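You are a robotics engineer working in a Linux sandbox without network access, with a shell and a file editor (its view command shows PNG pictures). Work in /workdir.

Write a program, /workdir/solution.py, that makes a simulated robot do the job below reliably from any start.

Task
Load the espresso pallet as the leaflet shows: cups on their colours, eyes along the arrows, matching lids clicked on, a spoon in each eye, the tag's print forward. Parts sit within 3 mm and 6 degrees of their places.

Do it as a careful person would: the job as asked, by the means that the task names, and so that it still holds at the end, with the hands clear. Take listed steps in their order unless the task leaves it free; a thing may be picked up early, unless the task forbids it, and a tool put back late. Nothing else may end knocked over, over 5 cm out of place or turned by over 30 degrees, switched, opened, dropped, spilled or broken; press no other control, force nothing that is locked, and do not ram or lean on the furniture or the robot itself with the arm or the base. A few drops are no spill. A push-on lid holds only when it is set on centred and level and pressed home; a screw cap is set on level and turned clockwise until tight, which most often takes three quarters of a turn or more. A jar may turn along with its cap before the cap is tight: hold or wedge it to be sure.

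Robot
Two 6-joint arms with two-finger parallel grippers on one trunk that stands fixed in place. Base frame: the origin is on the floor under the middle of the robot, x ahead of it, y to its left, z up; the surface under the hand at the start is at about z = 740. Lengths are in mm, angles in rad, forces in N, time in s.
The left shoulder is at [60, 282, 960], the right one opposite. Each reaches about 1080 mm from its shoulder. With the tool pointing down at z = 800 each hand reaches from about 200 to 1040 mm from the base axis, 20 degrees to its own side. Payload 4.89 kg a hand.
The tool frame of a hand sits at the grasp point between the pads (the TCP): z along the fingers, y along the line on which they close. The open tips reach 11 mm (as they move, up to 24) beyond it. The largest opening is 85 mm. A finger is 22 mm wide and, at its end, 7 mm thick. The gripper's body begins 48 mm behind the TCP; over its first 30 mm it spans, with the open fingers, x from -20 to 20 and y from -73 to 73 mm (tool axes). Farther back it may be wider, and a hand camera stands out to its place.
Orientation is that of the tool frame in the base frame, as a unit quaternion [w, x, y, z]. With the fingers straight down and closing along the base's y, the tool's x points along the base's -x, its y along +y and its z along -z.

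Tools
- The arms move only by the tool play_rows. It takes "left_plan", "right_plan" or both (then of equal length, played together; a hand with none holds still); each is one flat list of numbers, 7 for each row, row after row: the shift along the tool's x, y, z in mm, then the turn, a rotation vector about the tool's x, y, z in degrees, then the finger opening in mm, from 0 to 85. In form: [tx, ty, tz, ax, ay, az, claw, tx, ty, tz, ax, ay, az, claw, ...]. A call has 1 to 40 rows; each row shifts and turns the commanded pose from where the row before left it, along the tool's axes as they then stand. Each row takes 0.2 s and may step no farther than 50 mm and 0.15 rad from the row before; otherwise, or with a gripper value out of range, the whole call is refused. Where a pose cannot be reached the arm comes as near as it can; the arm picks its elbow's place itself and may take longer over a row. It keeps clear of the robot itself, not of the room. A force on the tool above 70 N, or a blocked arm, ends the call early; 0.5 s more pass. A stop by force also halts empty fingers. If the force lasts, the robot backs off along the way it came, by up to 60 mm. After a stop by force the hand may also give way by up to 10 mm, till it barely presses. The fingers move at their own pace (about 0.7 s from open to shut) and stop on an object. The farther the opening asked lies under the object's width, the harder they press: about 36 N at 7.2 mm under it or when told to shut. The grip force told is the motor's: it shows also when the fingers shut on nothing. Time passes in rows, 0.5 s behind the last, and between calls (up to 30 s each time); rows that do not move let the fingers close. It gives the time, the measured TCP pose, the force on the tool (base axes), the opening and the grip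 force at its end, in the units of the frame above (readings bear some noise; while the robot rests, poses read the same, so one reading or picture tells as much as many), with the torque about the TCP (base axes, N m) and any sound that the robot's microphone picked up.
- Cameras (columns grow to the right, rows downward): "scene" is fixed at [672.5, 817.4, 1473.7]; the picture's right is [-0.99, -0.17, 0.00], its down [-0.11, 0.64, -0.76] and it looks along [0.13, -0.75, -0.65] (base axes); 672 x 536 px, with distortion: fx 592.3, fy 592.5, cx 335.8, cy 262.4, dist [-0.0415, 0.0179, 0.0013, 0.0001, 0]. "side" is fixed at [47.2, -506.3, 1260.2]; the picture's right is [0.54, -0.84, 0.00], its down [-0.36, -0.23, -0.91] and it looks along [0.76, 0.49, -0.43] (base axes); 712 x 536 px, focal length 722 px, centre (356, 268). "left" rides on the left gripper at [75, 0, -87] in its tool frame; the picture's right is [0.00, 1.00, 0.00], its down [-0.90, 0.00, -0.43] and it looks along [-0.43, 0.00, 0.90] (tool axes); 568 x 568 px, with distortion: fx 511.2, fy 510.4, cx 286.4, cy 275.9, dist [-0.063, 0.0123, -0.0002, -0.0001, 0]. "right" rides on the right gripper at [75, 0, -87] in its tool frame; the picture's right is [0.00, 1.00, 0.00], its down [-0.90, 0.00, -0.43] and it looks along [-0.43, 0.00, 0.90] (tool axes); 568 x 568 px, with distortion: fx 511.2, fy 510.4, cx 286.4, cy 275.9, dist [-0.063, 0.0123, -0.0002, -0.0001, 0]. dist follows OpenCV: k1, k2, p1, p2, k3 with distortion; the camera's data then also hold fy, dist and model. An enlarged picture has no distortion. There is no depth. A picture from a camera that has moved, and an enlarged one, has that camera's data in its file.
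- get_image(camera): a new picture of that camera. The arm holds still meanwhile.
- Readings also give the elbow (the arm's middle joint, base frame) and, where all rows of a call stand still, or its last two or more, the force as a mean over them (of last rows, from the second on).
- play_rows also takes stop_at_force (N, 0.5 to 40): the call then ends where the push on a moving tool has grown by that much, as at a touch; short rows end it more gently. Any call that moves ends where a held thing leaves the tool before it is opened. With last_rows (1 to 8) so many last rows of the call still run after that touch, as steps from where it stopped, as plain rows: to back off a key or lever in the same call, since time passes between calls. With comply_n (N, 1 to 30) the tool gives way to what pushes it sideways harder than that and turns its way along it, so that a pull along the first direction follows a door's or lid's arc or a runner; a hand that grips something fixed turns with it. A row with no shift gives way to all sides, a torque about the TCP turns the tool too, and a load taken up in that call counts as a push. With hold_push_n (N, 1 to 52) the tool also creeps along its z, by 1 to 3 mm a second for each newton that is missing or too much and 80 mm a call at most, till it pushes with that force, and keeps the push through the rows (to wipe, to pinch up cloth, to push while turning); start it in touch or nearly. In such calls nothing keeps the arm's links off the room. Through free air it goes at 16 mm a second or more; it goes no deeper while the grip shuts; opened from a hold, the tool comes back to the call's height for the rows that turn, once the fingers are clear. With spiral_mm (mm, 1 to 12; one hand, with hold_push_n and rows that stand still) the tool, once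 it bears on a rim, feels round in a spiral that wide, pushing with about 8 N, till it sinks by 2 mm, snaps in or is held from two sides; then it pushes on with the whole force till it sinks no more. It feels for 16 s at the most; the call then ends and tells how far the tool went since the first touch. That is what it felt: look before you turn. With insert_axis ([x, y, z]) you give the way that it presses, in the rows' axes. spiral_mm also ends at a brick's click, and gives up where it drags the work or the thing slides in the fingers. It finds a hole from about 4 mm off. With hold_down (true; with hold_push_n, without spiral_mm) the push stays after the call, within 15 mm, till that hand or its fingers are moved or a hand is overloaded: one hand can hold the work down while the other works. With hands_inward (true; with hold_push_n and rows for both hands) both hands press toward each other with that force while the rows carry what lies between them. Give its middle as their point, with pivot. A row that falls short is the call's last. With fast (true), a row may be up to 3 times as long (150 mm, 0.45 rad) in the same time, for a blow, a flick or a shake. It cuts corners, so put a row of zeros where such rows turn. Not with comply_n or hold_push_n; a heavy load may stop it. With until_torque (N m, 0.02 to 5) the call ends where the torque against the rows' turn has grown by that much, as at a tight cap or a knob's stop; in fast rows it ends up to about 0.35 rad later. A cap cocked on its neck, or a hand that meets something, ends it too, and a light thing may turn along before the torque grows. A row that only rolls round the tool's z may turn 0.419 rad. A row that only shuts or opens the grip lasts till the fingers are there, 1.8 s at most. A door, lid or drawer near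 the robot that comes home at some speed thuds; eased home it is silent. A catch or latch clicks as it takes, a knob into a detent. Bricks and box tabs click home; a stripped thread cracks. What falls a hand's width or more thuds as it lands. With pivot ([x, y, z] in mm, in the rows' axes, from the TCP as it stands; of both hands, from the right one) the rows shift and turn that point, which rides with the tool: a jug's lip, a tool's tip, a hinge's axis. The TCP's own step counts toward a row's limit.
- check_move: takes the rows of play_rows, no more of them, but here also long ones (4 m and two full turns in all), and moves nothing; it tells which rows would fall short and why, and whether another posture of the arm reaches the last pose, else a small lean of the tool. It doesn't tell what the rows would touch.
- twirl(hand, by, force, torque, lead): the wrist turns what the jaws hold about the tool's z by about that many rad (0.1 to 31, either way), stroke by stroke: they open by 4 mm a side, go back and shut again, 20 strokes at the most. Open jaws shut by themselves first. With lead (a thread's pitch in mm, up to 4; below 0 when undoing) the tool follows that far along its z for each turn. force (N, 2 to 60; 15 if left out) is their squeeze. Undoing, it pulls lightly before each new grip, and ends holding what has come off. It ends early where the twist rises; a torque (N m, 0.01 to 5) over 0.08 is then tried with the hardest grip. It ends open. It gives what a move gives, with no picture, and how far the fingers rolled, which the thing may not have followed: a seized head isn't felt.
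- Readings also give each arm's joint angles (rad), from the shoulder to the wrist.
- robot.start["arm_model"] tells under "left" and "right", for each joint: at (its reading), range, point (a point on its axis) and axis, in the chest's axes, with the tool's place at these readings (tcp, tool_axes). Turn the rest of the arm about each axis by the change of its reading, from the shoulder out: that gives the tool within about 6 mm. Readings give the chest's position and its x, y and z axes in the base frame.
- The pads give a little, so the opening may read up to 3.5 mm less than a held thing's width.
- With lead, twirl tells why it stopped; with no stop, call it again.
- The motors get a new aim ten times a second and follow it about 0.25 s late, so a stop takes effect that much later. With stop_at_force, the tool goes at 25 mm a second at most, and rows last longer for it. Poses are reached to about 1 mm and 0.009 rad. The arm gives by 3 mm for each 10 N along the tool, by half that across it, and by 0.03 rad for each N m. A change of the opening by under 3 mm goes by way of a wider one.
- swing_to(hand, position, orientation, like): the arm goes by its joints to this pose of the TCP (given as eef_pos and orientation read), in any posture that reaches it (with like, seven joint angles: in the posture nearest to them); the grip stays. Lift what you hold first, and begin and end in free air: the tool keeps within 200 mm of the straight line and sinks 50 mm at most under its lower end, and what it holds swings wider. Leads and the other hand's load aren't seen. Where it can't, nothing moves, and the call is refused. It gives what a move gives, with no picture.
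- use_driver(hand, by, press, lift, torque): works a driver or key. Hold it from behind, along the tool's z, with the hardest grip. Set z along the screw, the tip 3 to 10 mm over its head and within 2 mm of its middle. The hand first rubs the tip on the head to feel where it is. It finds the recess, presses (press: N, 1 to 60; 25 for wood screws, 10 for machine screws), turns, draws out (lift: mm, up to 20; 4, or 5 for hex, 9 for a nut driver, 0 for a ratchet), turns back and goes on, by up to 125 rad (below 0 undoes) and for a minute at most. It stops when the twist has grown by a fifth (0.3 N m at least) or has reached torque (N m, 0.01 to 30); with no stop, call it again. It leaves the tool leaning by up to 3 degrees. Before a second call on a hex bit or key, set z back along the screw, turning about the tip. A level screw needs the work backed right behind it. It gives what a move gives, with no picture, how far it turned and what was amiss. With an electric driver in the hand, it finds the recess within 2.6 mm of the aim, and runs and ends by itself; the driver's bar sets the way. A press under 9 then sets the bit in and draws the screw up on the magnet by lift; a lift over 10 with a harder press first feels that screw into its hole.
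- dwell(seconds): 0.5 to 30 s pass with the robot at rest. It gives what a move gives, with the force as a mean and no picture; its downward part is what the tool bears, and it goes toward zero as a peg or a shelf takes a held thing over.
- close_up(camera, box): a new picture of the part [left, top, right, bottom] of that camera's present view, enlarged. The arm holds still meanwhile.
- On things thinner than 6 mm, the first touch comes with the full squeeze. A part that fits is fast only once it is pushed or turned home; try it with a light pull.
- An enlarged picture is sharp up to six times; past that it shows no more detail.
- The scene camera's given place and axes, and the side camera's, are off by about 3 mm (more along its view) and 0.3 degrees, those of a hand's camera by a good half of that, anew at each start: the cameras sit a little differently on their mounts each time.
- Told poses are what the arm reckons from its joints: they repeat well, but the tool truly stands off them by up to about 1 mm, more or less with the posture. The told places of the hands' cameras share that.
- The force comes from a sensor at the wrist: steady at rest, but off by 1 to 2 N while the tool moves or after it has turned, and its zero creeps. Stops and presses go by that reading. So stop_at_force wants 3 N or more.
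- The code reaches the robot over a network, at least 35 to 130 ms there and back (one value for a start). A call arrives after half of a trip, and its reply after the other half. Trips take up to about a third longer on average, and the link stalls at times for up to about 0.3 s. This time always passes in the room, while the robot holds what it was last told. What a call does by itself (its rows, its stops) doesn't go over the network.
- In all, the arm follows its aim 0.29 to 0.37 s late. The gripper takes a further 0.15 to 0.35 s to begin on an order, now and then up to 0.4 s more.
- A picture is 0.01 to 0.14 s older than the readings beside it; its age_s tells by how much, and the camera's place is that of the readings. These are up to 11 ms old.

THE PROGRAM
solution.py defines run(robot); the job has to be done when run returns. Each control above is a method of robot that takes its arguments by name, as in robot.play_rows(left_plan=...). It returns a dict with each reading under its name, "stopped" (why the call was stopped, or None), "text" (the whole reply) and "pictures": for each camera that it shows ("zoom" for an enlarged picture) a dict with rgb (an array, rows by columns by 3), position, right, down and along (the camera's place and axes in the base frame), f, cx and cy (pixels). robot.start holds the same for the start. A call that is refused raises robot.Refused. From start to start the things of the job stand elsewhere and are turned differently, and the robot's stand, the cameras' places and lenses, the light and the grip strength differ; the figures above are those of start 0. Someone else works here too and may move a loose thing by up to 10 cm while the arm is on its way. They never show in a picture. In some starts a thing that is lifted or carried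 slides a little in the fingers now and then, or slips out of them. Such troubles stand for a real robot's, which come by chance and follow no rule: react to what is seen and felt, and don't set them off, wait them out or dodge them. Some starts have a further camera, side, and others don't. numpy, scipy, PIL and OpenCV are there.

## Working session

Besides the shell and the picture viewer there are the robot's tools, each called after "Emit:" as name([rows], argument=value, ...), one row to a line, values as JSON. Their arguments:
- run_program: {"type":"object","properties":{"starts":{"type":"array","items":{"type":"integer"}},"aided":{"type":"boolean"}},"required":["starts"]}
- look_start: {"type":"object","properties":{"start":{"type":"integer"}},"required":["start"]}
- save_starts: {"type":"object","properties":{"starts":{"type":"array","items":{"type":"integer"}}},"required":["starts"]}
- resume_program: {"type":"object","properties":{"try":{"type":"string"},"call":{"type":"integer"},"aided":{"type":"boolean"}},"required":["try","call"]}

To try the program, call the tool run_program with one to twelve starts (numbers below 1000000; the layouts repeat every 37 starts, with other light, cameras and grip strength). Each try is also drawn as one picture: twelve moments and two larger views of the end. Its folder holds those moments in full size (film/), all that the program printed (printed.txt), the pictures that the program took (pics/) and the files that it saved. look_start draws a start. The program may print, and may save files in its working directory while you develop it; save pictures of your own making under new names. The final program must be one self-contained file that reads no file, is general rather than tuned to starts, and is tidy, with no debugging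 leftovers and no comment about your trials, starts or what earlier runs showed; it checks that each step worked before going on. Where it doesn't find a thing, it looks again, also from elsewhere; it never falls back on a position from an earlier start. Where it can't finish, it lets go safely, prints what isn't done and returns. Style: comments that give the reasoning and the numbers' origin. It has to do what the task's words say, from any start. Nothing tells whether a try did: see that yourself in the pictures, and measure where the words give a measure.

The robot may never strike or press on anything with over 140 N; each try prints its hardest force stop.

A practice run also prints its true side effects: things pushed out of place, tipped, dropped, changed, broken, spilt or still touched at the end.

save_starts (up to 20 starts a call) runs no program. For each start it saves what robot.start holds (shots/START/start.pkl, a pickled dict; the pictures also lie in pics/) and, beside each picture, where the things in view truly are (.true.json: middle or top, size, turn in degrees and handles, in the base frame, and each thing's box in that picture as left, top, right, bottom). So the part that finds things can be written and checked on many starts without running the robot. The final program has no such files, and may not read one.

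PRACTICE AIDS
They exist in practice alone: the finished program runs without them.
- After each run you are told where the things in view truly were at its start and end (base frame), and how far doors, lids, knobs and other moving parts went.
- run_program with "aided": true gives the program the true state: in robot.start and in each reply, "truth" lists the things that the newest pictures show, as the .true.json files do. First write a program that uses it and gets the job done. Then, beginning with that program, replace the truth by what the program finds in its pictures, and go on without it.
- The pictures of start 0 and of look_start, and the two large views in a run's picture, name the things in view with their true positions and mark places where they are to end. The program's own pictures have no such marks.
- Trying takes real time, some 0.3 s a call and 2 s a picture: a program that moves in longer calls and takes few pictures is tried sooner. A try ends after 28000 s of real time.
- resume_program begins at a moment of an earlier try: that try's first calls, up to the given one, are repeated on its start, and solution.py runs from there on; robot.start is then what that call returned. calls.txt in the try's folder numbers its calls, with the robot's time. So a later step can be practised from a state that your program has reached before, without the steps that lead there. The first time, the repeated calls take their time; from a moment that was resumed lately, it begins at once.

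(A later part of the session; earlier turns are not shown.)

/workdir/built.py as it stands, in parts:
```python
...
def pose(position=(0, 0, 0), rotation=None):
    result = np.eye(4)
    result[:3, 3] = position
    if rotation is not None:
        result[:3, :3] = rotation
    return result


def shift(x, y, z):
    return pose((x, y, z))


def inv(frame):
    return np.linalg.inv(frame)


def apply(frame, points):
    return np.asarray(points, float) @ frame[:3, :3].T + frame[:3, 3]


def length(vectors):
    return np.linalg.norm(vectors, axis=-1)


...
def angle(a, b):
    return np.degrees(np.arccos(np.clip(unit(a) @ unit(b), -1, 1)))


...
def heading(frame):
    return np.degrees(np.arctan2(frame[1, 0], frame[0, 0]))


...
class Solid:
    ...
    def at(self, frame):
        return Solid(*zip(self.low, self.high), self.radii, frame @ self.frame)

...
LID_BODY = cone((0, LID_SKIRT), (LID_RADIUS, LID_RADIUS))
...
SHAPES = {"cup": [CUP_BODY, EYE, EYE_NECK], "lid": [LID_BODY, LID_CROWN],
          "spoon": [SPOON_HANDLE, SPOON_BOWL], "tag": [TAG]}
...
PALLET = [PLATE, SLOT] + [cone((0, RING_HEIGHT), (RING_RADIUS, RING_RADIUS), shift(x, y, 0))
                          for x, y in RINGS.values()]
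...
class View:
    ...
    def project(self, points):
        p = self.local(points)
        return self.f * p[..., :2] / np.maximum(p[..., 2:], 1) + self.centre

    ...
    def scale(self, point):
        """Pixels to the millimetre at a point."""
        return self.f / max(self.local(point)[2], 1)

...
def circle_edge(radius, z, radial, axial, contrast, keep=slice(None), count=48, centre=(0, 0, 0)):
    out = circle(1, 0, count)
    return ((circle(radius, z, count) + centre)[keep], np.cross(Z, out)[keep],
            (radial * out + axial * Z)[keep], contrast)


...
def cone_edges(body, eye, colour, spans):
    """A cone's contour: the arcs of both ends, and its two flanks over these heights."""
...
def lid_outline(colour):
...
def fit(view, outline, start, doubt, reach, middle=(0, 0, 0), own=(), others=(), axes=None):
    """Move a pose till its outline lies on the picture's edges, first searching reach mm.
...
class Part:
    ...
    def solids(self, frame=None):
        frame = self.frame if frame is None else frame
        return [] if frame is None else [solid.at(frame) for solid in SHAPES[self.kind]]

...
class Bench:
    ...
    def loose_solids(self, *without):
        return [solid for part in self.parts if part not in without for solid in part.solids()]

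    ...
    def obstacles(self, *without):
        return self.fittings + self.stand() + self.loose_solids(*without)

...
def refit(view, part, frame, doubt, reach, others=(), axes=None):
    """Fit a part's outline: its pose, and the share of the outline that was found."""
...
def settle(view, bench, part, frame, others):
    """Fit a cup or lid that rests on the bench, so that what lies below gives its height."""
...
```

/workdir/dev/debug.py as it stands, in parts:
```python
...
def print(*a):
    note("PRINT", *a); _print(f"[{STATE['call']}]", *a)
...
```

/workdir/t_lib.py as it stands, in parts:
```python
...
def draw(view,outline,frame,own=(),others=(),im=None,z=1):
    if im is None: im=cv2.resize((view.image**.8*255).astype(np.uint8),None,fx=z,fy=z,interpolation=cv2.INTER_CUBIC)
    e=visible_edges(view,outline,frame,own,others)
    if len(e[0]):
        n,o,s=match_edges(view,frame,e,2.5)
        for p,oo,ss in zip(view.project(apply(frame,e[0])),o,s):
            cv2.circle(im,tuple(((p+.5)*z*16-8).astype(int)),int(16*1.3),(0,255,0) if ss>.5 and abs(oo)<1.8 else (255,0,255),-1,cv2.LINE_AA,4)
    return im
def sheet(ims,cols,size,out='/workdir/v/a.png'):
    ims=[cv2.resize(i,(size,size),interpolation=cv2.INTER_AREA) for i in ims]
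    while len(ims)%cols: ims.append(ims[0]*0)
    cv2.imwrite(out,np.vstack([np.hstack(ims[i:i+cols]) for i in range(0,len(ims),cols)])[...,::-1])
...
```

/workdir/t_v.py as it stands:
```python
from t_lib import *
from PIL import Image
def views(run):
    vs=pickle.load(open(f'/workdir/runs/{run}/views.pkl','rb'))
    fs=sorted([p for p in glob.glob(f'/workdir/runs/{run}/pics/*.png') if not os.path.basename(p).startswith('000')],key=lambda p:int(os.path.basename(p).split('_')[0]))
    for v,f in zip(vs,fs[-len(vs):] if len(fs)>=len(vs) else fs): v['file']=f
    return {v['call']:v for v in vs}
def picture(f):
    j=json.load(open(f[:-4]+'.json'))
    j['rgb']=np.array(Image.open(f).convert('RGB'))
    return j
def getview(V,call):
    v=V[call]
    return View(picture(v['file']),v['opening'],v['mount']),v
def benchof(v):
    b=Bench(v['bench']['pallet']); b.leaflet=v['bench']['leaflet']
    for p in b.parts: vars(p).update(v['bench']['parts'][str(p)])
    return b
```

View /workdir/v/a.png

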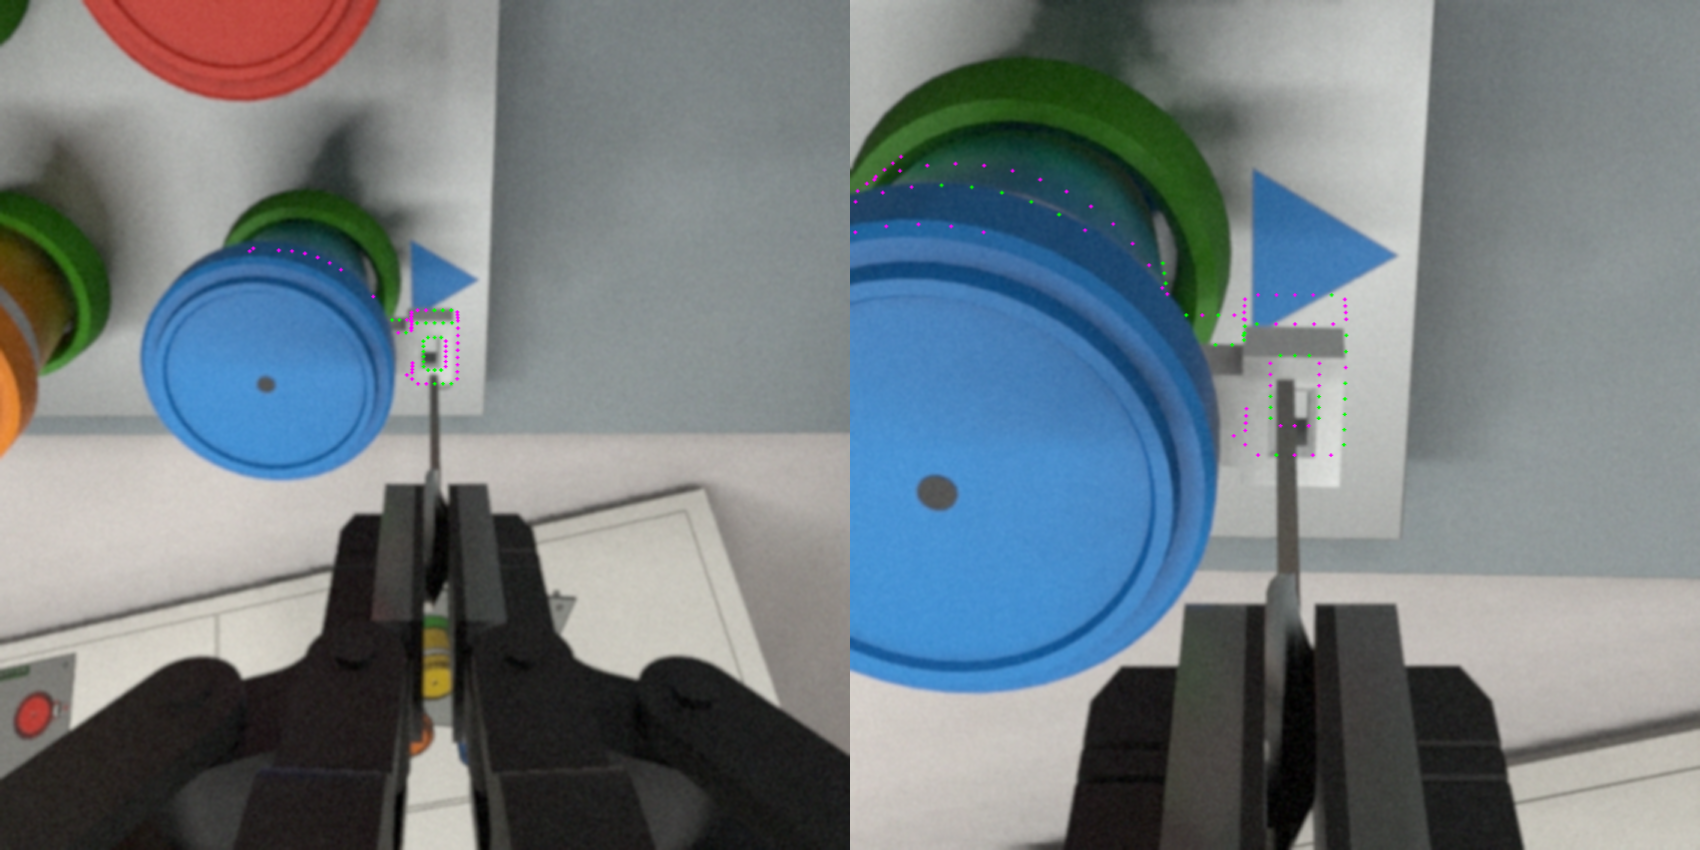

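```bash
cd /workdir && awk -F'[][ ]+' '($2>=76 && $2<=119) || ($2>=160 && $2<=213)' runs/008_start22/log.txt | cut -c1-175 | sed 's/The push on the tool.*//' 
```

```text
[ 76 150.8] hold blue lid moved [ 0.8  0.1 -0.1] [ 0.  -1.4 -0. ] share 0.85 | err [ 1.2  0.8 -0.6] yaw 132.8 trueT 0
[ 76 150.8] goal blue lid [870.2  59.7 822. ] h60.2 T0.0 shift [1.  0.3 0. ] | err [0.2 0.7 0. ] yaw 0.2 trueT 0
[ 77 151.8]    play r 1 claw 0.0  -> [870.8  58.1 860.2] w 59.5 F [-3.6 -2.8 -0.9]  
[ 78 154.5]    play r 9 claw 0.0 {'stop_at_force': 3} -> [871.2  58.5 845.6] w 59.5 F [0.4 0.5 0.8] stopped in row 9 (right hand): the force on the tool changed by as much as 
[ 79 156.0]    play r 4 claw 0.0  -> [871.2  58.7 843.9] w 59.5 F [0.  1.8 7.1]  
[ 80 157.3]    play r 3 claw 0.0  -> [871.   58.4 843.4] w 59.5 F [ 0.8  1.4 10.2]  
[ 81 158.6]    play r 3 claw 0.0  -> [870.8  58.8 842.4] w 59.5 F [ 0.5  1.5 15.4]  HEARD snap
[ 82 159.5]    play r 1 claw 0.0  -> [871.1  58.7 842.7] w 59.5 F [1.2 2.6 2.3]  
[ 83 160.8]    play r 1 claw 76.0  -> [870.   57.7 841.8] w 76.6 F [-0.2  0.1  0.1]  
[ 84 162.3]    play r 4 claw 76.0  -> [870.6  57.9 895.7] w 76.6 F [-0.2 -0.1 -0.8]  
[ 85 164.2]    play r 1 claw 70.0  -> [870.5  58.  895.8] w 70.7 F [-0.3  0.  -0.6]  
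[ 86 164.2] track blue lid True [871.5  59.5 821.2] h60.2 T0.2  share 0.76 | err [ 0.5  0.6 -0.8] yaw 132.2 trueT 0 misfit [1.5 0.2]
[ 86 164.2] PLAN orange lid right final [870.5 -29.8 822. ] h17.6 T0.0 lean 8/8 cost 0
[ 87 168.2]    play r 13 claw 76.0  -> [ 832.7 -285.2  824.1] w 76.6 F [1.7 1.6 0.3]  
[ 88 168.2] track orange lid True [ 833.5 -283.5  748. ] h-0.0 T0.0  share 0.74 | err [0.5 0.5 0. ] yaw -150.0 trueT 0 misfit 
[ 89 169.3]    play r 1 claw 76.0  -> [ 832.5 -285.3  809.3] w 76.6 F [1.8 1.  0.6]  
[ 90 172.2]    play r 11 claw 76.0 {'stop_at_force': 6} -> [ 832.5 -285.   769.1] w 76.6 F [-0.1  0.1  0. ]  
[ 91 174.2]    play r 1 claw 0.0  -> [ 832.4 -284.9  769.3] w 59.8 F [-0.5  0.1 -0.5]  
[ 92 175.5]    play r 3 claw 0.0  -> [ 832.9 -285.   823.7] w 59.8 F [-0.4 -0.2 -0.7]  
[ 93 178.5]    play r 11 claw 0.0  -> [870.8 -31.3 887.1] w 59.8 F [-0.8 -0.8 -1.2]  
[ 94 178.5] hold orange lid moved [-0.5  0.1 -0.1] [ 0.4 -1.5 -0.1] share 0.86 | err [ 1.4  1.3 -0.8] yaw -149.7 trueT 0
[ 94 178.5] goal orange lid [871.2 -29.7 822. ] h17.6 T0.0 shift [0.7 0.  0. ] | err [-0.4  0.3  0. ] yaw -0.4 trueT 0
[ 95 179.5]    play r 1 claw 0.0  -> [871.6 -32.1 859.2] w 59.8 F [-1.4 -0.4 -0.4]  
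[ 96 180.9]    play r 9 claw 0.0 {'stop_at_force': 3} -> [871.9 -31.9 851. ] w 59.8 F [ 0.5 -0.4  1. ] stopped in row 4 (right hand): the force on the tool changed by as much 
[ 97 182.6]    play r 5 claw 0.0  -> [871.6 -31.  849.5] w 59.8 F [-0.2  1.2  7.8]  
[ 98 183.7]    play r 2 claw 0.0  -> [871.4 -32.1 842.9] w 59.8 F [-0.2 -0.2  3.4]  
[ 99 184.8]    play r 2 claw 0.0  -> [871.6 -32.2 842.4] w 59.8 F [-0.6  0.   7.7]  
[100 186.5]    play r 5 claw 0.0  -> [871.3 -31.5 887.4] w 59.8 F [ 0.  -0.2 -0.6]  
[100 186.5] PRINT orange lid: it didn't click
[101 187.8]    play r 2 claw 0.0  -> [871.3 -31.5 887.3] w 59.8 F [ 0.  -0.2 -0.6]  
[102 187.8] hold orange lid moved [-0.8 -0.  -1. ] [-1.7 -1.6  0.2] share 0.86 | err [ 1.1  1.2 -0. ] yaw -148.8 trueT 2
[102 187.8] goal orange lid [872.  -30.6 822. ] h17.6 T0.0 shift [ 0.8 -0.8  0. ] | err [0.4 0.4 0. ] yaw 0.6 trueT 0
[103 188.8]    play r 1 claw 0.0  -> [871.7 -32.  859.5] w 59.8 F [ 0.1 -0.2 -0.1]  
[104 190.2]    play r 9 claw 0.0 {'stop_at_force': 3} -> [871.5 -32.2 850.1] w 59.8 F [0.3 0.4 1. ] stopped in row 4 (right hand): the force on the tool changed by as much as 
[105 191.9]    play r 4 claw 0.0  -> [871.9 -32.2 843.4] w 59.8 F [ 0.1 -0.2  0.2]  
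[106 193.2]    play r 3 claw 0.0  -> [872.1 -31.6 842.9] w 59.8 F [-0.2  0.3  3.1]  
[107 194.5]    play r 3 claw 0.0  -> [872.1 -31.8 842.6] w 59.8 F [-1.   1.7  7.4]  
[108 196.2]    play r 5 claw 0.0  -> [871.7 -32.2 886.1] w 59.8 F [ 0.2  0.  -0.7]  
[108 196.2] PRINT orange lid: it didn't click
[109 197.7]    play r 3 claw 0.0  -> [871.8 -32.4 886.2] w 59.8 F [-0.6 -0.7 -0.6]  
[110 197.7] hold orange lid moved [ 0.1  0.  -0.1] [-0.1  0.   0. ] share 0.84 | err [1.1 1.2 0.1] yaw -148.7 trueT 1
[110 197.7] goal orange lid [871.6 -30.2 822. ] h32.6 T0.0 shift [-0.4  0.3  0. ] | err [-0.  -0.2  0. ] yaw 0.6 trueT 0
[111 198.7]    play r 1 claw 0.0  -> [871.6 -32.5 858.2] w 59.8 F [-0.7 -0.5 -0.4]  
[112 200.5]    play r 9 claw 0.0 {'stop_at_force': 3} -> [871.6 -32.6 850.1] w 59.8 F [0.2 0.5 0.9] stopped in row 6 (right hand): the force on the tool changed by as much as 
[113 202.0]    play r 4 claw 0.0  -> [871.9 -31.4 848.9] w 59.8 F [-0.6  1.   9. ]  
[114 203.3]    play r 3 claw 0.0  -> [871.5 -31.5 841.6] w 59.8 F [0.3 1.7 1.9]  HEARD snap
[115 204.2]    play r 1 claw 0.0  -> [871.2 -31.7 841.4] w 59.8 F [0.4 2.6 1.9]  
[116 205.5]    play r 1 claw 76.0  -> [871.  -32.4 841. ] w 75.9 F [0.1 0.3 0. ]  
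[117 207.1]    play r 4 claw 76.0  -> [871.  -32.5 894.4] w 75.9 F [ 0.4 -0.3 -0.6]  
[118 208.9]    play r 1 claw 70.0  -> [871.  -32.5 894.5] w 70.0 F [ 0.3 -0.1 -0.6]  
[119 208.9] track orange lid True [871.9 -30.7 821.1] h32.6 T0.3  share 0.73 | err [ 0.8  1.3 -0.9] yaw -147.4 trueT 0 misfit [1.1 0.3]
[160 285.1] hold red lid moved [-2.9 -0.   1.6] [ 0.5 -3.9  0.1] share 0.63 | err [-0.5  0.4 -1.3] yaw -26.1 trueT 4
[160 285.1] goal red lid [778.4  60.6 822. ] h-1.9 T0.0 shift [-0.   0.4  0. ] | err [-1.3  0.6  0. ] yaw 0.1 trueT 0
[161 286.1]    play l 1 claw 0.0  -> [777.1  59.5 862.7] w 60.5 F [0.1 0.4 0.4]  
[162 288.6]    play l 9 claw 0.0 {'stop_at_force': 3} -> [776.9  60.4 848.8] w 60.5 F [ 0.6 -0.6  0.6] stopped in row 9 (left hand): the force on the tool changed by as much a
[163 290.1]    play l 4 claw 0.0  -> [776.9  60.3 846. ] w 60.5 F [ 1.7 -0.8  5.3]  
[164 291.2]    play l 2 claw 0.0  -> [777.6  60.4 844.9] w 60.5 F [ 1.5  0.6 10.9]  
[165 292.3]    play l 2 claw 0.0  -> [778.   60.3 844. ] w 60.5 F [ 1.8 -0.8 13.5]  HEARD snap
[166 293.2]    play l 1 claw 0.0  -> [776.8  60.1 844.6] w 60.5 F [ 1.7 -0.4  2.7]  
[167 294.6]    play l 1 claw 76.0  -> [775.9  60.3 843.5] w 76.3 F [ 0.3 -0.6  0. ]  
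[168 296.1]    play l 4 claw 76.0  -> [776.1  60.  897.6] w 76.3 F [ 0.1 -0.4 -0.7]  
[169 297.4]    play l 1 claw 70.0  -> [776.   60.  897.5] w 70.3 F [ 0.2 -0.2 -0.8]  
[170 297.4] track red lid True [779.3  60.3 819.7] h-1.9 T0.9  share 0.72 | err [-0.6  0.2 -2.3] yaw -26.9 trueT 0 misfit [2.5 0.9]
[170 297.4] PLAN yellow lid right final [778.5 -29.3 822. ] h47.6 T0.0 lean 8/0 cost 0
[171 303.0]    play l 23 claw 70.0  -> [ 430.3  451.1 1029.5] w 70.3 F [ 0.3 -0.6 -0.4]  
[172 306.7]    play r 13 claw 76.0  -> [ 694.8 -345.7  818.8] w 75.9 F [3.4 2.8 0.6]  
[173 306.7] track yellow lid True [ 694.5 -341.7  744.6] h-0.1 T8.3  share 0.49 | err [ 0.4  0.3 -0.5] yaw -48.1 trueT 9 misfit 
[174 307.8]    play r 1 claw 76.0  -> [ 694.5 -346.1  805.4] w 75.9 F [3.2 3.  0.5]  
[175 310.7]    play r 11 claw 76.0 {'stop_at_force': 6} -> [ 694.4 -346.1  764.4] w 75.9 F [-0.2  0.1 -0.2]  
[176 312.9]    play r 1 claw 0.0  -> [ 694.4 -346.1  764.4] w 59.5 F [-0.1  0.   0.2]  
[177 314.2]    play r 3 claw 0.0  -> [ 694.4 -346.1  818.4] w 59.5 F [-0.2  0.6 -0.5]  
[178 317.6]    play r 13 claw 0.0  -> [779.7 -31.  885.3] w 59.5 F [-1.9 -2.2 -0.7]  
[179 317.6] hold yellow lid moved [-0.1  0.1  0.2] [0.4 0.8 0. ] share 0.68 | err [ 1.1  0.2 -2.2] yaw -48.8 trueT 3
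[179 317.6] goal yellow lid [779.3 -29.5 822. ] h47.6 T0.0 shift [ 0.8 -0.2  0. ] | err [-0.3 -0.5  0. ] yaw 0.6 trueT 0
[180 318.7]    play r 1 claw 0.0  -> [780.3 -32.1 858.3] w 59.5 F [-2.3 -2.2 -0.7]  
[181 320.0]    play r 9 claw 0.0 {'stop_at_force': 3} -> [780.4 -31.8 849.8] w 59.5 F [-0.3 -0.2  1.3] stopped in row 4 (right hand): the force on the tool changed by as much 
[182 321.6]    play r 4 claw 0.0  -> [780.1 -31.2 848.5] w 59.5 F [-0.7  1.4  8.9]  
[183 322.7]    play r 2 claw 0.0  -> [779.8 -31.1 846.9] w 59.5 F [-1.2  1.6 11.7]  
[184 323.8]    play r 2 claw 0.0  -> [780.2 -30.8 845.7] w 59.5 F [-1.4  0.9 15. ]  
[185 325.5]    play r 5 claw 0.0  -> [780.1 -32.1 886.8] w 59.5 F [ 0.2  0.3 -0.6]  
[185 325.5] PRINT yellow lid: it didn't click
[186 326.7]    play r 2 claw 0.0  -> [780.2 -32.1 886.9] w 59.5 F [-0.1  0.5 -0.6]  
[187 326.7] hold yellow lid moved [ 0.4  0.1 -3.5] [-1.1 -1.   0. ] share 0.78 | err [ 0.4  0.2 -0.1] yaw -48.8 trueT 1
[187 326.7] goal yellow lid [779.7 -29.8 822. ] h47.6 T0.0 shift [ 0.5 -0.3  0. ] | err [0.1 0.2 0. ] yaw -0.4 trueT 0
[188 327.8]    play r 1 claw 0.0  -> [781.4 -31.4 855.7] w 59.5 F [-0.8  0.3  0. ]  
[189 329.5]    play r 9 claw 0.0 {'stop_at_force': 3} -> [781.5 -30.8 846.5] w 59.5 F [ 0.  -0.2 -0.5] stopped in row 6 (right hand): the force on the tool changed by as much 
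[190 331.0]    play r 4 claw 0.0  -> [781.5 -31.8 841. ] w 59.5 F [0.7 0.4 0.2]  
[191 332.3]    play r 3 claw 0.0  -> [781.8 -31.4 839.8] w 59.5 F [0.  0.3 2.6]  
[192 333.4]    play r 2 claw 0.0  -> [781.8 -31.4 839.5] w 59.5 F [-0.3  1.6  9. ]  
[193 335.1]    play r 5 claw 0.0  -> [780.8 -31.4 883.5] w 59.5 F [-0.2  0.1 -0.8]  
[193 335.1] PRINT yellow lid: it didn't click
[194 337.8]    play r 9 claw 0.0  -> [781.1 -31.3 883.2] w 59.5 F [-1.  -1.  -1.2]  
[195 337.8] hold yellow lid moved [ 0.  -0.1 -0. ] [ 0.  -0.6  0. ] share 0.80 | err [0.4 0.3 0.4] yaw -48.7 trueT 1
[195 337.8] goal yellow lid [780.4 -30.9 822. ] h77.6 T0.0 shift [ 0.7 -1.1  0. ] | err [-0.2  0.1  0. ] yaw -0.4 trueT 0
[196 338.8]    play r 1 claw 0.0  -> [781.9 -32.6 855.4] w 59.5 F [-1.2 -1.1 -0.9]  
[197 340.2]    play r 9 claw 0.0 {'stop_at_force': 3} -> [782.1 -32.1 847.7] w 59.5 F [0.1 0.3 1. ] stopped in row 4 (right hand): the force on the tool changed by as much as 
[198 341.7]    play r 4 claw 0.0  -> [782.7 -31.7 846.9] w 59.5 F [-1.3  1.1  8.8]  
[199 343.1]    play r 3 claw 0.0  -> [782.3 -31.4 846.1] w 59.5 F [-2.5  0.6 13.4]  
[200 344.4]    play r 3 claw 0.0  -> [782.3 -31.4 840.4] w 59.8 F [-2.5  1.4  9.8]  
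[201 346.1]    play r 5 claw 0.0  -> [781.8 -32.7 883.4] w 59.8 F [ 0.   0.3 -0.6]  
[201 346.1] PRINT yellow lid: it didn't click
[202 347.3]    play r 2 claw 0.0  -> [781.9 -32.7 883.2] w 59.8 F [ 0.1 -0.3 -0.4]  
[203 347.3] hold yellow lid moved [-0.4 -0.3 -0.6] [ 0.6  1.8 -0. ] share 0.65 | err [ 0.5  1.3 -2.2] yaw -48.7 trueT 5
[203 347.3] goal yellow lid [780.5 -29.6 822. ] h77.6 T0.0 shift [0.  1.3 0. ] | err [-0.1  0.4  0. ] yaw -0.4 trueT 0
[204 348.4]    play r 1 claw 0.0  -> [781.4 -31.2 854.7] w 59.8 F [0.3 0.3 0.5]  
[205 350.9]    play r 9 claw 0.0 {'stop_at_force': 3} -> [781.4 -31.2 838.7] w 59.8 F [0. 0. 1.]  
[206 352.4]    play r 4 claw 0.0  -> [782.2 -31.5 836.5] w 59.5 F [-0.5 -0.1  6.9]  
[207 353.7]    play r 3 claw 0.0  -> [781.9 -31.3 834.7] w 59.5 F [-0.2  0.7  9.4]  
[208 355.0]    play r 3 claw 0.0  -> [782.7 -31.1 834.1] w 59.5 F [ 0.4 -0.3 12.4]  HEARD snap
[209 355.9]    play r 1 claw 0.0  -> [781.8 -31.3 834.4] w 59.5 F [ 0.7 -0.6  0.9]  
[210 357.2]    play r 1 claw 76.0  -> [781.8 -31.3 834.4] w 76.3 F [ 0.   0.2 -0.2]  
[211 358.7]    play r 4 claw 76.0  -> [781.1 -30.9 887.6] w 76.3 F [ 0.4 -0.3 -0.6]  
[212 359.8]    play r 1 claw 70.0  -> [781.1 -30.9 888.4] w 70.3 F [-0.1 -0.1 -0.5]  
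[213 359.8] track yellow lid True [779.9 -29.4 821.8] h77.6 T0.9  share 0.70 | err [-0.1  0.5 -0.2] yaw -48.4 trueT 0 misfit [0.7 0.9]
[213 359.8] PLAN blue spoon left final [870.1  97.8 791. ] h-179.8 T0.0 lean 5/5 cost 0.0
```

```bash
cd /workdir && export OMP_NUM_THREADS=1 OPENBLAS_NUM_THREADS=1 && python - <<'EOF'
from t_v import *
run='008_start22'; V=views(run); calls=list(V)
ims=[]
def crop(view,im,p,r,z):
    c=view.project(p)*z; h=int(r*view.scale(p)*z)
    M=np.float32([[1,0,h-c[0]],[0,1,h-c[1]]]); return cv2.warpAffine(im,M,(2*h,2*h))
for c,col in ((70,'blue'),(154,'red'),(173,'yellow')):
    view,v=getview(V,c); b=benchof(v); p=b.lids[col]
    f,sh=settle(view,b,p,p.frame,b.obstacles(p)); print(c,sh)
    ims.append(crop(view,draw(view,lid_outline(col),f,SHAPES['lid'],b.obstacles(p),z=3),f[:3,3],45,3))
for c,col in ((160,'red'),(179,'yellow'),(203,'yellow')):
    view,v=getview(V,c); b=benchof(v); p=b.lids[col]
    held=view.tool@inv(v['held'][1][0])
    f,sh=refit(view,p,held,[3,.4,2,1,4,1],3.5,axes=view.tool); print(c,sh)
    ims.append(crop(view,draw(view,lid_outline(col),f,SHAPES['lid'],(),z=3),f[:3,3],45,3))
sheet(ims,3,560)
EOF
```

```text
70 0.875
154 0.6889369487762451
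173 0.801166832447052
160 0.6315769553184509
179 0.6785724759101868
203 0.588250994682312
```

View /workdir/v/a.png

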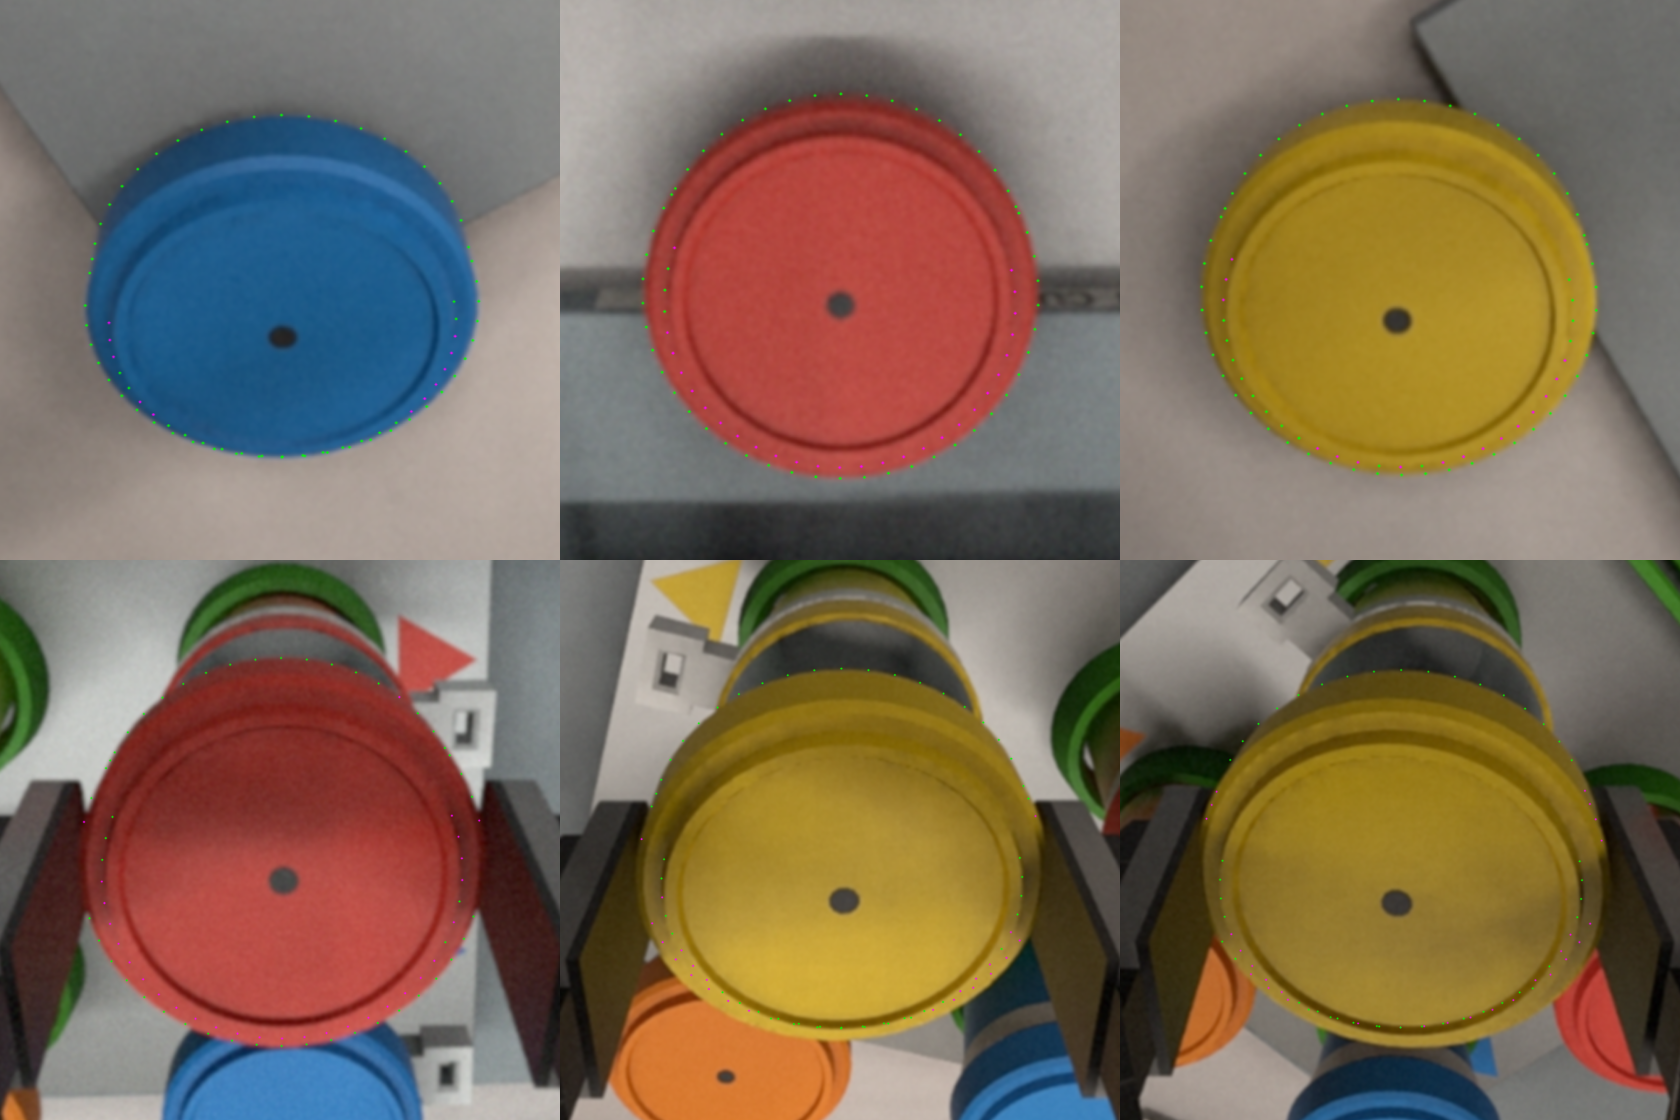

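```bash
cd /workdir && export OMP_NUM_THREADS=1 OPENBLAS_NUM_THREADS=1 && ls runs/00[3-6]*/pics/*zoom.png | wc -l; python - <<'EOF'
from t_v import *
run='008_start22'; V=views(run)
# level lids with known height: score circles (r,z) by edge strength on near and far sides
items=[(88,'orange',748),(86,'blue',822),(119,'orange',822),(170,'red',822),(213,'yellow',822),(225,'blue',822),(223,'blue',822)]
rs=np.arange(22,31,0.1); zs=np.arange(9,16,0.1)
S={k:np.zeros((len(rs),len(zs))) for k in ('near','far')}
dots=[]
for c,col,z in items:
    view,v=getview(V,c); b=benchof(v); p=b.lids[col]
    f=pose([*p.frame[:2,3],z])
    f,sh,n=fit(view,lambda e:cone_edges(LID_BODY,e,col,[(1,9.5)]),f,[3,3,3,0,0,0],3,own=[LID_BODY])
    eye=apply(inv(f),view.eye); a0=np.arctan2(eye[1],eye[0])
    d,sh2,_=fit(view,lambda e:[circle_edge(2.2,13.2,-1,0,col,count=16)],f,[0,0,3,0,0,0],1.5)
    print(c,col,f[:3,3],round(sh,2),'angle',round(angle(eye,Z)),'dot z',round(13.2+d[2,3]-f[2,3],2),round(sh2,2))
    root=np.sqrt(view.image+.01); g=np.sqrt(sum(cv2.Sobel(root[...,k],cv2.CV_32F,dx,1-dx)**2 for k in range(3) for dx in (0,1)))
    for k,off in (('near',0),('far',np.pi)):
        a=a0+off+np.linspace(-1.25,1.25,40)
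        P=np.stack(np.broadcast_arrays(rs[:,None,None]*np.cos(a),rs[:,None,None]*np.sin(a),zs[None,:,None]),-1)
        px=view.project(apply(f,P)).astype(np.float32).reshape(-1,40,2)
        S[k]+=np.minimum(cv2.remap(g,px,None,cv2.INTER_LINEAR),.35).mean(1).reshape(len(rs),len(zs))
from scipy.ndimage import maximum_filter
for k,s in S.items():
    pk=np.argwhere((maximum_filter(s,5)==s))
    print(k,[(round(rs[i],1),round(zs[j],1),round(s[i,j],2)) for i,j in sorted(pk.tolist(),key=lambda t:-s[t[0],t[1]])[:8]])
EOF
```

```text
35
88 orange [ 833.4 -283.5  748.1] 1.0 angle 30 dot z 12.82 0.56
86 blue [871.6  59.6 821. ] 0.93 angle 34 dot z 13.34 1.0
119 orange [871.7 -30.8 821.3] 1.0 angle 28 dot z 13.14 0.62
170 red [779.4  60.2 819.6] 0.96 angle 18 dot z 11.75 0.56
213 yellow [779.8 -29.5 822. ] 0.97 angle 27 dot z 12.49 0.5
225 blue [870.6  58.1 820. ] 0.96 angle 31 dot z 13.79 1.0
223 blue [870.6  58.  819.3] 0.95 angle 29 dot z 12.95 0.56
near [(np.float64(25.3), np.float64(14.0), np.float64(2.36)), (np.float64(25.3), np.float64(14.1), np.float64(2.36)), (np.float64(25.3), np.float64(14.2), np.float64(2.36)), (np.float64(25.3), np.float64(14.3), np.float64(2.36)), (np.float64(25.4), np.float64(14.2), np.float64(2.36)), (np.float64(25.4), np.float64(14.3), np.float64(2.36)), (np.float64(25.4), np.float64(14.4), np.float64(2.36)), (np.float64(25.4), np.float64(14.5), np.float64(2.36))]
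far [(np.float64(23.2), np.float64(15.4), np.float64(2.29)), (np.float64(23.7), np.float64(14.3), np.float64(2.29)), (np.float64(22.9), np.float64(13.3), np.float64(2.29)), (np.float64(28.9), np.float64(12.3), np.float64(2.28)), (np.float64(29.0), np.float64(12.1), np.float64(2.28)), (np.float64(29.0), np.float64(12.2), np.float64(2.28)), (np.float64(29.1), np.float64(11.9), np.float64(2.28)), (np.float64(29.1), np.float64(12.0), np.float64(2.28))]
```

```bash
cd /workdir && export OMP_NUM_THREADS=1 OPENBLAS_NUM_THREADS=1 && python - <<'EOF'
from t_v import *
run='008_start22'; V=views(run)
print([t for t in V[223]['truth'] if 'pallet' in t['name']][:1])
P=shift(815,15,768)
for c in list(V)[:50]:
    view,v=getview(V,c)
    others=[]
    if v['bench']:
        b=benchof(v); others=b.loose_solids()
        if v['held']:
            k=v['held'][0].split()[-1]; others+=[s.at(view.tool@inv(v['held'][1][0])) for s in SHAPES[k]]
    f,sh,n=fit(view,pallet_outline,P,[3,3,3,0,0,.3],4,own=PALLET,others=others)
    g,sh2,n2=fit(view,pallet_outline,P,[3,3,0,0,0,.3],4,own=PALLET,others=others)
    if n>25: print(c,v['hand'],'dist',round(length(view.eye-P[:3,3])),'free',f[:3,3]-P[:3,3],round(heading(f),2),round(sh,2),n,'fixed',g[:2,3]-P[:2,3],round(sh2,2),'cam->',apply(inv(view.camera),f[:3,3])-apply(inv(view.camera),P[:3,3]))
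EOF
```

```text
[{'name': 'espresso pallet', 'centre': [815.0, 15.0, 765.0], 'size': [200.0, 210.0, 34.0], 'yaw': -90.0, 'tilt': 0, 'foot_top_z': [748.0, 782.0]}]
3 left dist 603 free [-3.   1.5  0.9] 0.05 0.82 257 fixed [-2.7  1.3] 0.85 cam-> [-0.1 -2.2 -2.8]
5 left dist 727 free [-1.5 -0.5 -2. ] -0.01 0.72 229 fixed [-2.8  0.5] 0.69 cam-> [-0.8 -2.3  0.8]
7 left dist 600 free [-1.4 -0.3 -2.9] -0.18 0.94 164 fixed [-2.8  0.4] 0.88 cam-> [-0.9 -3.1  0.6]
9 left dist 339 free [-1.8  1.4  0.5] 0.2 0.98 255 fixed [-1.8  1.3] 0.98 cam-> [ 0.4 -1.9 -1.4]
11 left dist 634 free [-0.9  0.2 -1.7] -0.03 0.88 198 fixed [-2.5  1.4] 0.83 cam-> [-0.1 -1.9  0.6]
13 left dist 550 free [-0.9 -0.4 -0.8] -0.04 0.97 32 fixed [-1.5  0.1] 0.91 cam-> [-0.5 -1.2  0. ]
16 right dist 636 free [-1.   0.1  2. ] 0.12 0.92 201 fixed [0.7 1.5] 0.96 cam-> [ 0.4  0.6 -2.1]
18 right dist 555 free [0.6 0.5 0.5] 0.09 1.0 31 fixed [1.  0.9] 1.0 cam-> [0.4 0.9 0.1]
20 right dist 562 free [-0.4  0.7  1.8] 0.09 0.97 255 fixed [1.  1.3] 0.98 cam-> [ 0.8  1.2 -1.3]
23 left dist 338 free [-0.3  0.5 -0.7] 0.05 1.0 59 fixed [-0.7  0.9] 1.0 cam-> [ 0.4 -0.7  0.4]
25 left dist 286 free [ 1.4 -0.1 -0.5] 0.43 1.0 29 fixed [1.  0.2] 1.0 cam-> [-0.3  0.8  1.2]
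31 left dist 225 free [-0.1  1.1 -0.1] 0.33 0.84 83 fixed [-0.1  1.1] 0.86 cam-> [ 0.5 -0.8 -0.5]
37 left dist 236 free [ 0.3  0.5 -0.7] 0.04 0.79 112 fixed [0.3 0.9] 0.79 cam-> [ 0.5 -0.6  0.3]
39 left dist 232 free [-0.   0.4 -0.8] 0.05 0.8 101 fixed [-0.   0.8] 0.78 cam-> [ 0.2 -0.7  0.5]
45 left dist 225 free [-0.   0.8 -0.1] 0.32 0.81 83 fixed [-0.   0.8] 0.82 cam-> [ 0.4 -0.6 -0.4]
51 left dist 234 free [ 0.1  0.2 -0.7] 0.04 0.76 101 fixed [0.1 0.6] 0.8 cam-> [ 0.2 -0.5  0.4]
61 left dist 191 free [-0.5  0.3 -1.4] 0.7 0.62 56 fixed [-0.2  1. ] 0.65 cam-> [-0.3 -1.2  0.8]
67 left dist 200 free [-0.7  0.4 -1. ] 0.72 0.7 50 fixed [-0.4  0.8] 0.67 cam-> [-0.4 -1.2  0.4]
76 right dist 189 free [ 1.   0.9 -2.3] -0.32 0.79 53 fixed [0.6 0.6] 0.7 cam-> [ 0.3 -0.6  2.6]
86 right dist 198 free [ 0.8  1.  -2.6] -0.36 0.83 47 fixed [-0.2  0.6] 0.81 cam-> [ 0.4 -0.8  2.8]
94 right dist 213 free [ 0.9 -0.8  0.2] 0.34 0.73 74 fixed [ 1.  -0.7] 0.74 cam-> [-1.   0.7  0.2]
102 right dist 215 free [ 0.9 -0.9  0.4] 0.38 0.72 74 fixed [ 1.  -0.7] 0.72 cam-> [-1.1  0.7 -0.1]
110 right dist 222 free [ 1.4 -0.2  0.3] -0.06 0.72 72 fixed [ 1.4 -0.2] 0.74 cam-> [-0.9  1.   0.3]
119 right dist 229 free [ 1.3 -0.4  0.1] 0.02 0.77 74 fixed [ 1.3 -0.4] 0.77 cam-> [-1.   0.8  0.4]
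130 left dist 215 free [-1.1 -0.1 -0. ] 0.09 0.84 113 fixed [-1.1 -0.1] 0.85 cam-> [ 0.9 -0.6 -0.2]
136 left dist 223 free [-1.5 -0.3  0.2] 0.1 0.88 122 fixed [-1.5 -0.3] 0.83 cam-> [ 1.1 -0.8 -0.6]
138 left dist 305 free [-0.4  0.4  0.2] 0.35 0.97 37 fixed [-0.3  0.3] 0.97 cam-> [ 0.3 -0.4 -0.3]
140 left dist 313 free [-0.1  0.9  0.1] 0.26 0.82 44 fixed [0.  0.8] 0.82 cam-> [ 0.3 -0.7 -0.5]
146 left dist 217 free [-1.7  0.7 -0.3] 0.21 0.89 100 fixed [-1.6  0.6] 0.89 cam-> [-1.1 -1.4 -0.4]
152 left dist 226 free [-1.8  0.9  0.1] 0.31 0.9 109 fixed [-1.8  0.9] 0.9 cam-> [-1.1 -1.4 -0.8]
154 left dist 288 free [-5.3  0.4  3.1] -0.16 0.9 88 fixed [-1.1 -0.3] 0.62 cam-> [ 0.4 -3.  -5.3]
160 left dist 246 free [-1.6  0.2 -0.2] 0.19 0.81 121 fixed [-1.6  0.2] 0.81 cam-> [ 0.2 -1.6 -0.3]
170 left dist 256 free [-1.7  0.8  0.8] 0.29 0.83 149 fixed [-1.7  0.5] 0.88 cam-> [ 0.7 -1.5 -1.2]
179 right dist 244 free [-0.5 -0.5  2.9] 0.07 0.77 116 fixed [-0.4 -0.1] 0.77 cam-> [-0.3  0.7 -2.9]
187 right dist 245 free [-0.4 -0.6  3.1] 0.07 0.75 115 fixed [-0.2 -0.3] 0.76 cam-> [-0.4  0.9 -3. ]
195 right dist 245 free [-0.4 -0.6  2.8] 0.08 0.89 140 fixed [-0.3 -0.1] 0.73 cam-> [-0.2  0.6 -2.8]
203 right dist 245 free [-0.4 -0.7  2.9] 0.07 0.88 136 fixed [-0.4 -0.3] 0.7 cam-> [-0.3  0.5 -3. ]
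213 right dist 249 free [-0.5 -0.6  1.7] 0.06 0.85 172 fixed [-0.4  0.3] 0.82 cam-> [-0.1  0.1 -1.9]
217 left dist 234 free [-0.3 -0.   4.1] 0.25 0.87 31 fixed [-1.9  2.2] 0.77 cam-> [ 0.1  2.3 -3.4]
223 left dist 240 free [-1.5  0.9 -0.2] -0.03 0.79 48 fixed [-1.6  0.9] 0.77 cam-> [ 0.9 -1.4 -0.6]
225 left dist 229 free [-2.7  0.8  3.9] 0.06 0.79 28 fixed [-1.3  0.9] 0.64 cam-> [ 0.8 -0.4 -4.7]
229 left dist 230 free [-2.8  1.   4. ] 0.06 0.79 28 fixed [-1.3  1. ] 0.61 cam-> [ 0.9 -0.4 -4.9]
233 left dist 230 free [-2.8  1.   3.9] 0.05 0.79 28 fixed [-1.3  1.1] 0.61 cam-> [ 1.  -0.5 -4.8]
```

```bash
cd /workdir && export OMP_NUM_THREADS=1 OPENBLAS_NUM_THREADS=1 && cat >> t_v.py <<'EOF'
def crop(view,im,p,r,z):
    c=view.project(p)*z; h=int(r*view.scale(p)*z)
    M=np.float32([[1,0,h-c[0]],[0,1,h-c[1]]]); return cv2.warpAffine(im,M,(2*h,2*h))
def hiders(view,v,*without):
    if not v['bench']: return []
    b=benchof(v); others=[s for p in b.parts if str(p) not in without for s in p.solids()]
    if v['held']:
        k=v['held'][0].split()[-1]; others+=[s.at(view.tool@inv(v['held'][1][0])) for s in SHAPES[k]]
    return others
EOF
python - <<'EOF'
from t_v import *
run='008_start22'; V=views(run)
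P=shift(815,15,768); ims=[]
for c in (179,130):
    view,v=getview(V,c); others=hiders(view,v)
    g,sh2,n2=fit(view,pallet_outline,P,[3,3,0,0,0,.3],4,own=PALLET,others=others)
    ims.append(draw(view,pallet_outline,g,PALLET,others,z=1.5))
sheet(ims,2,852)
EOF
```

```text
(no output)
```

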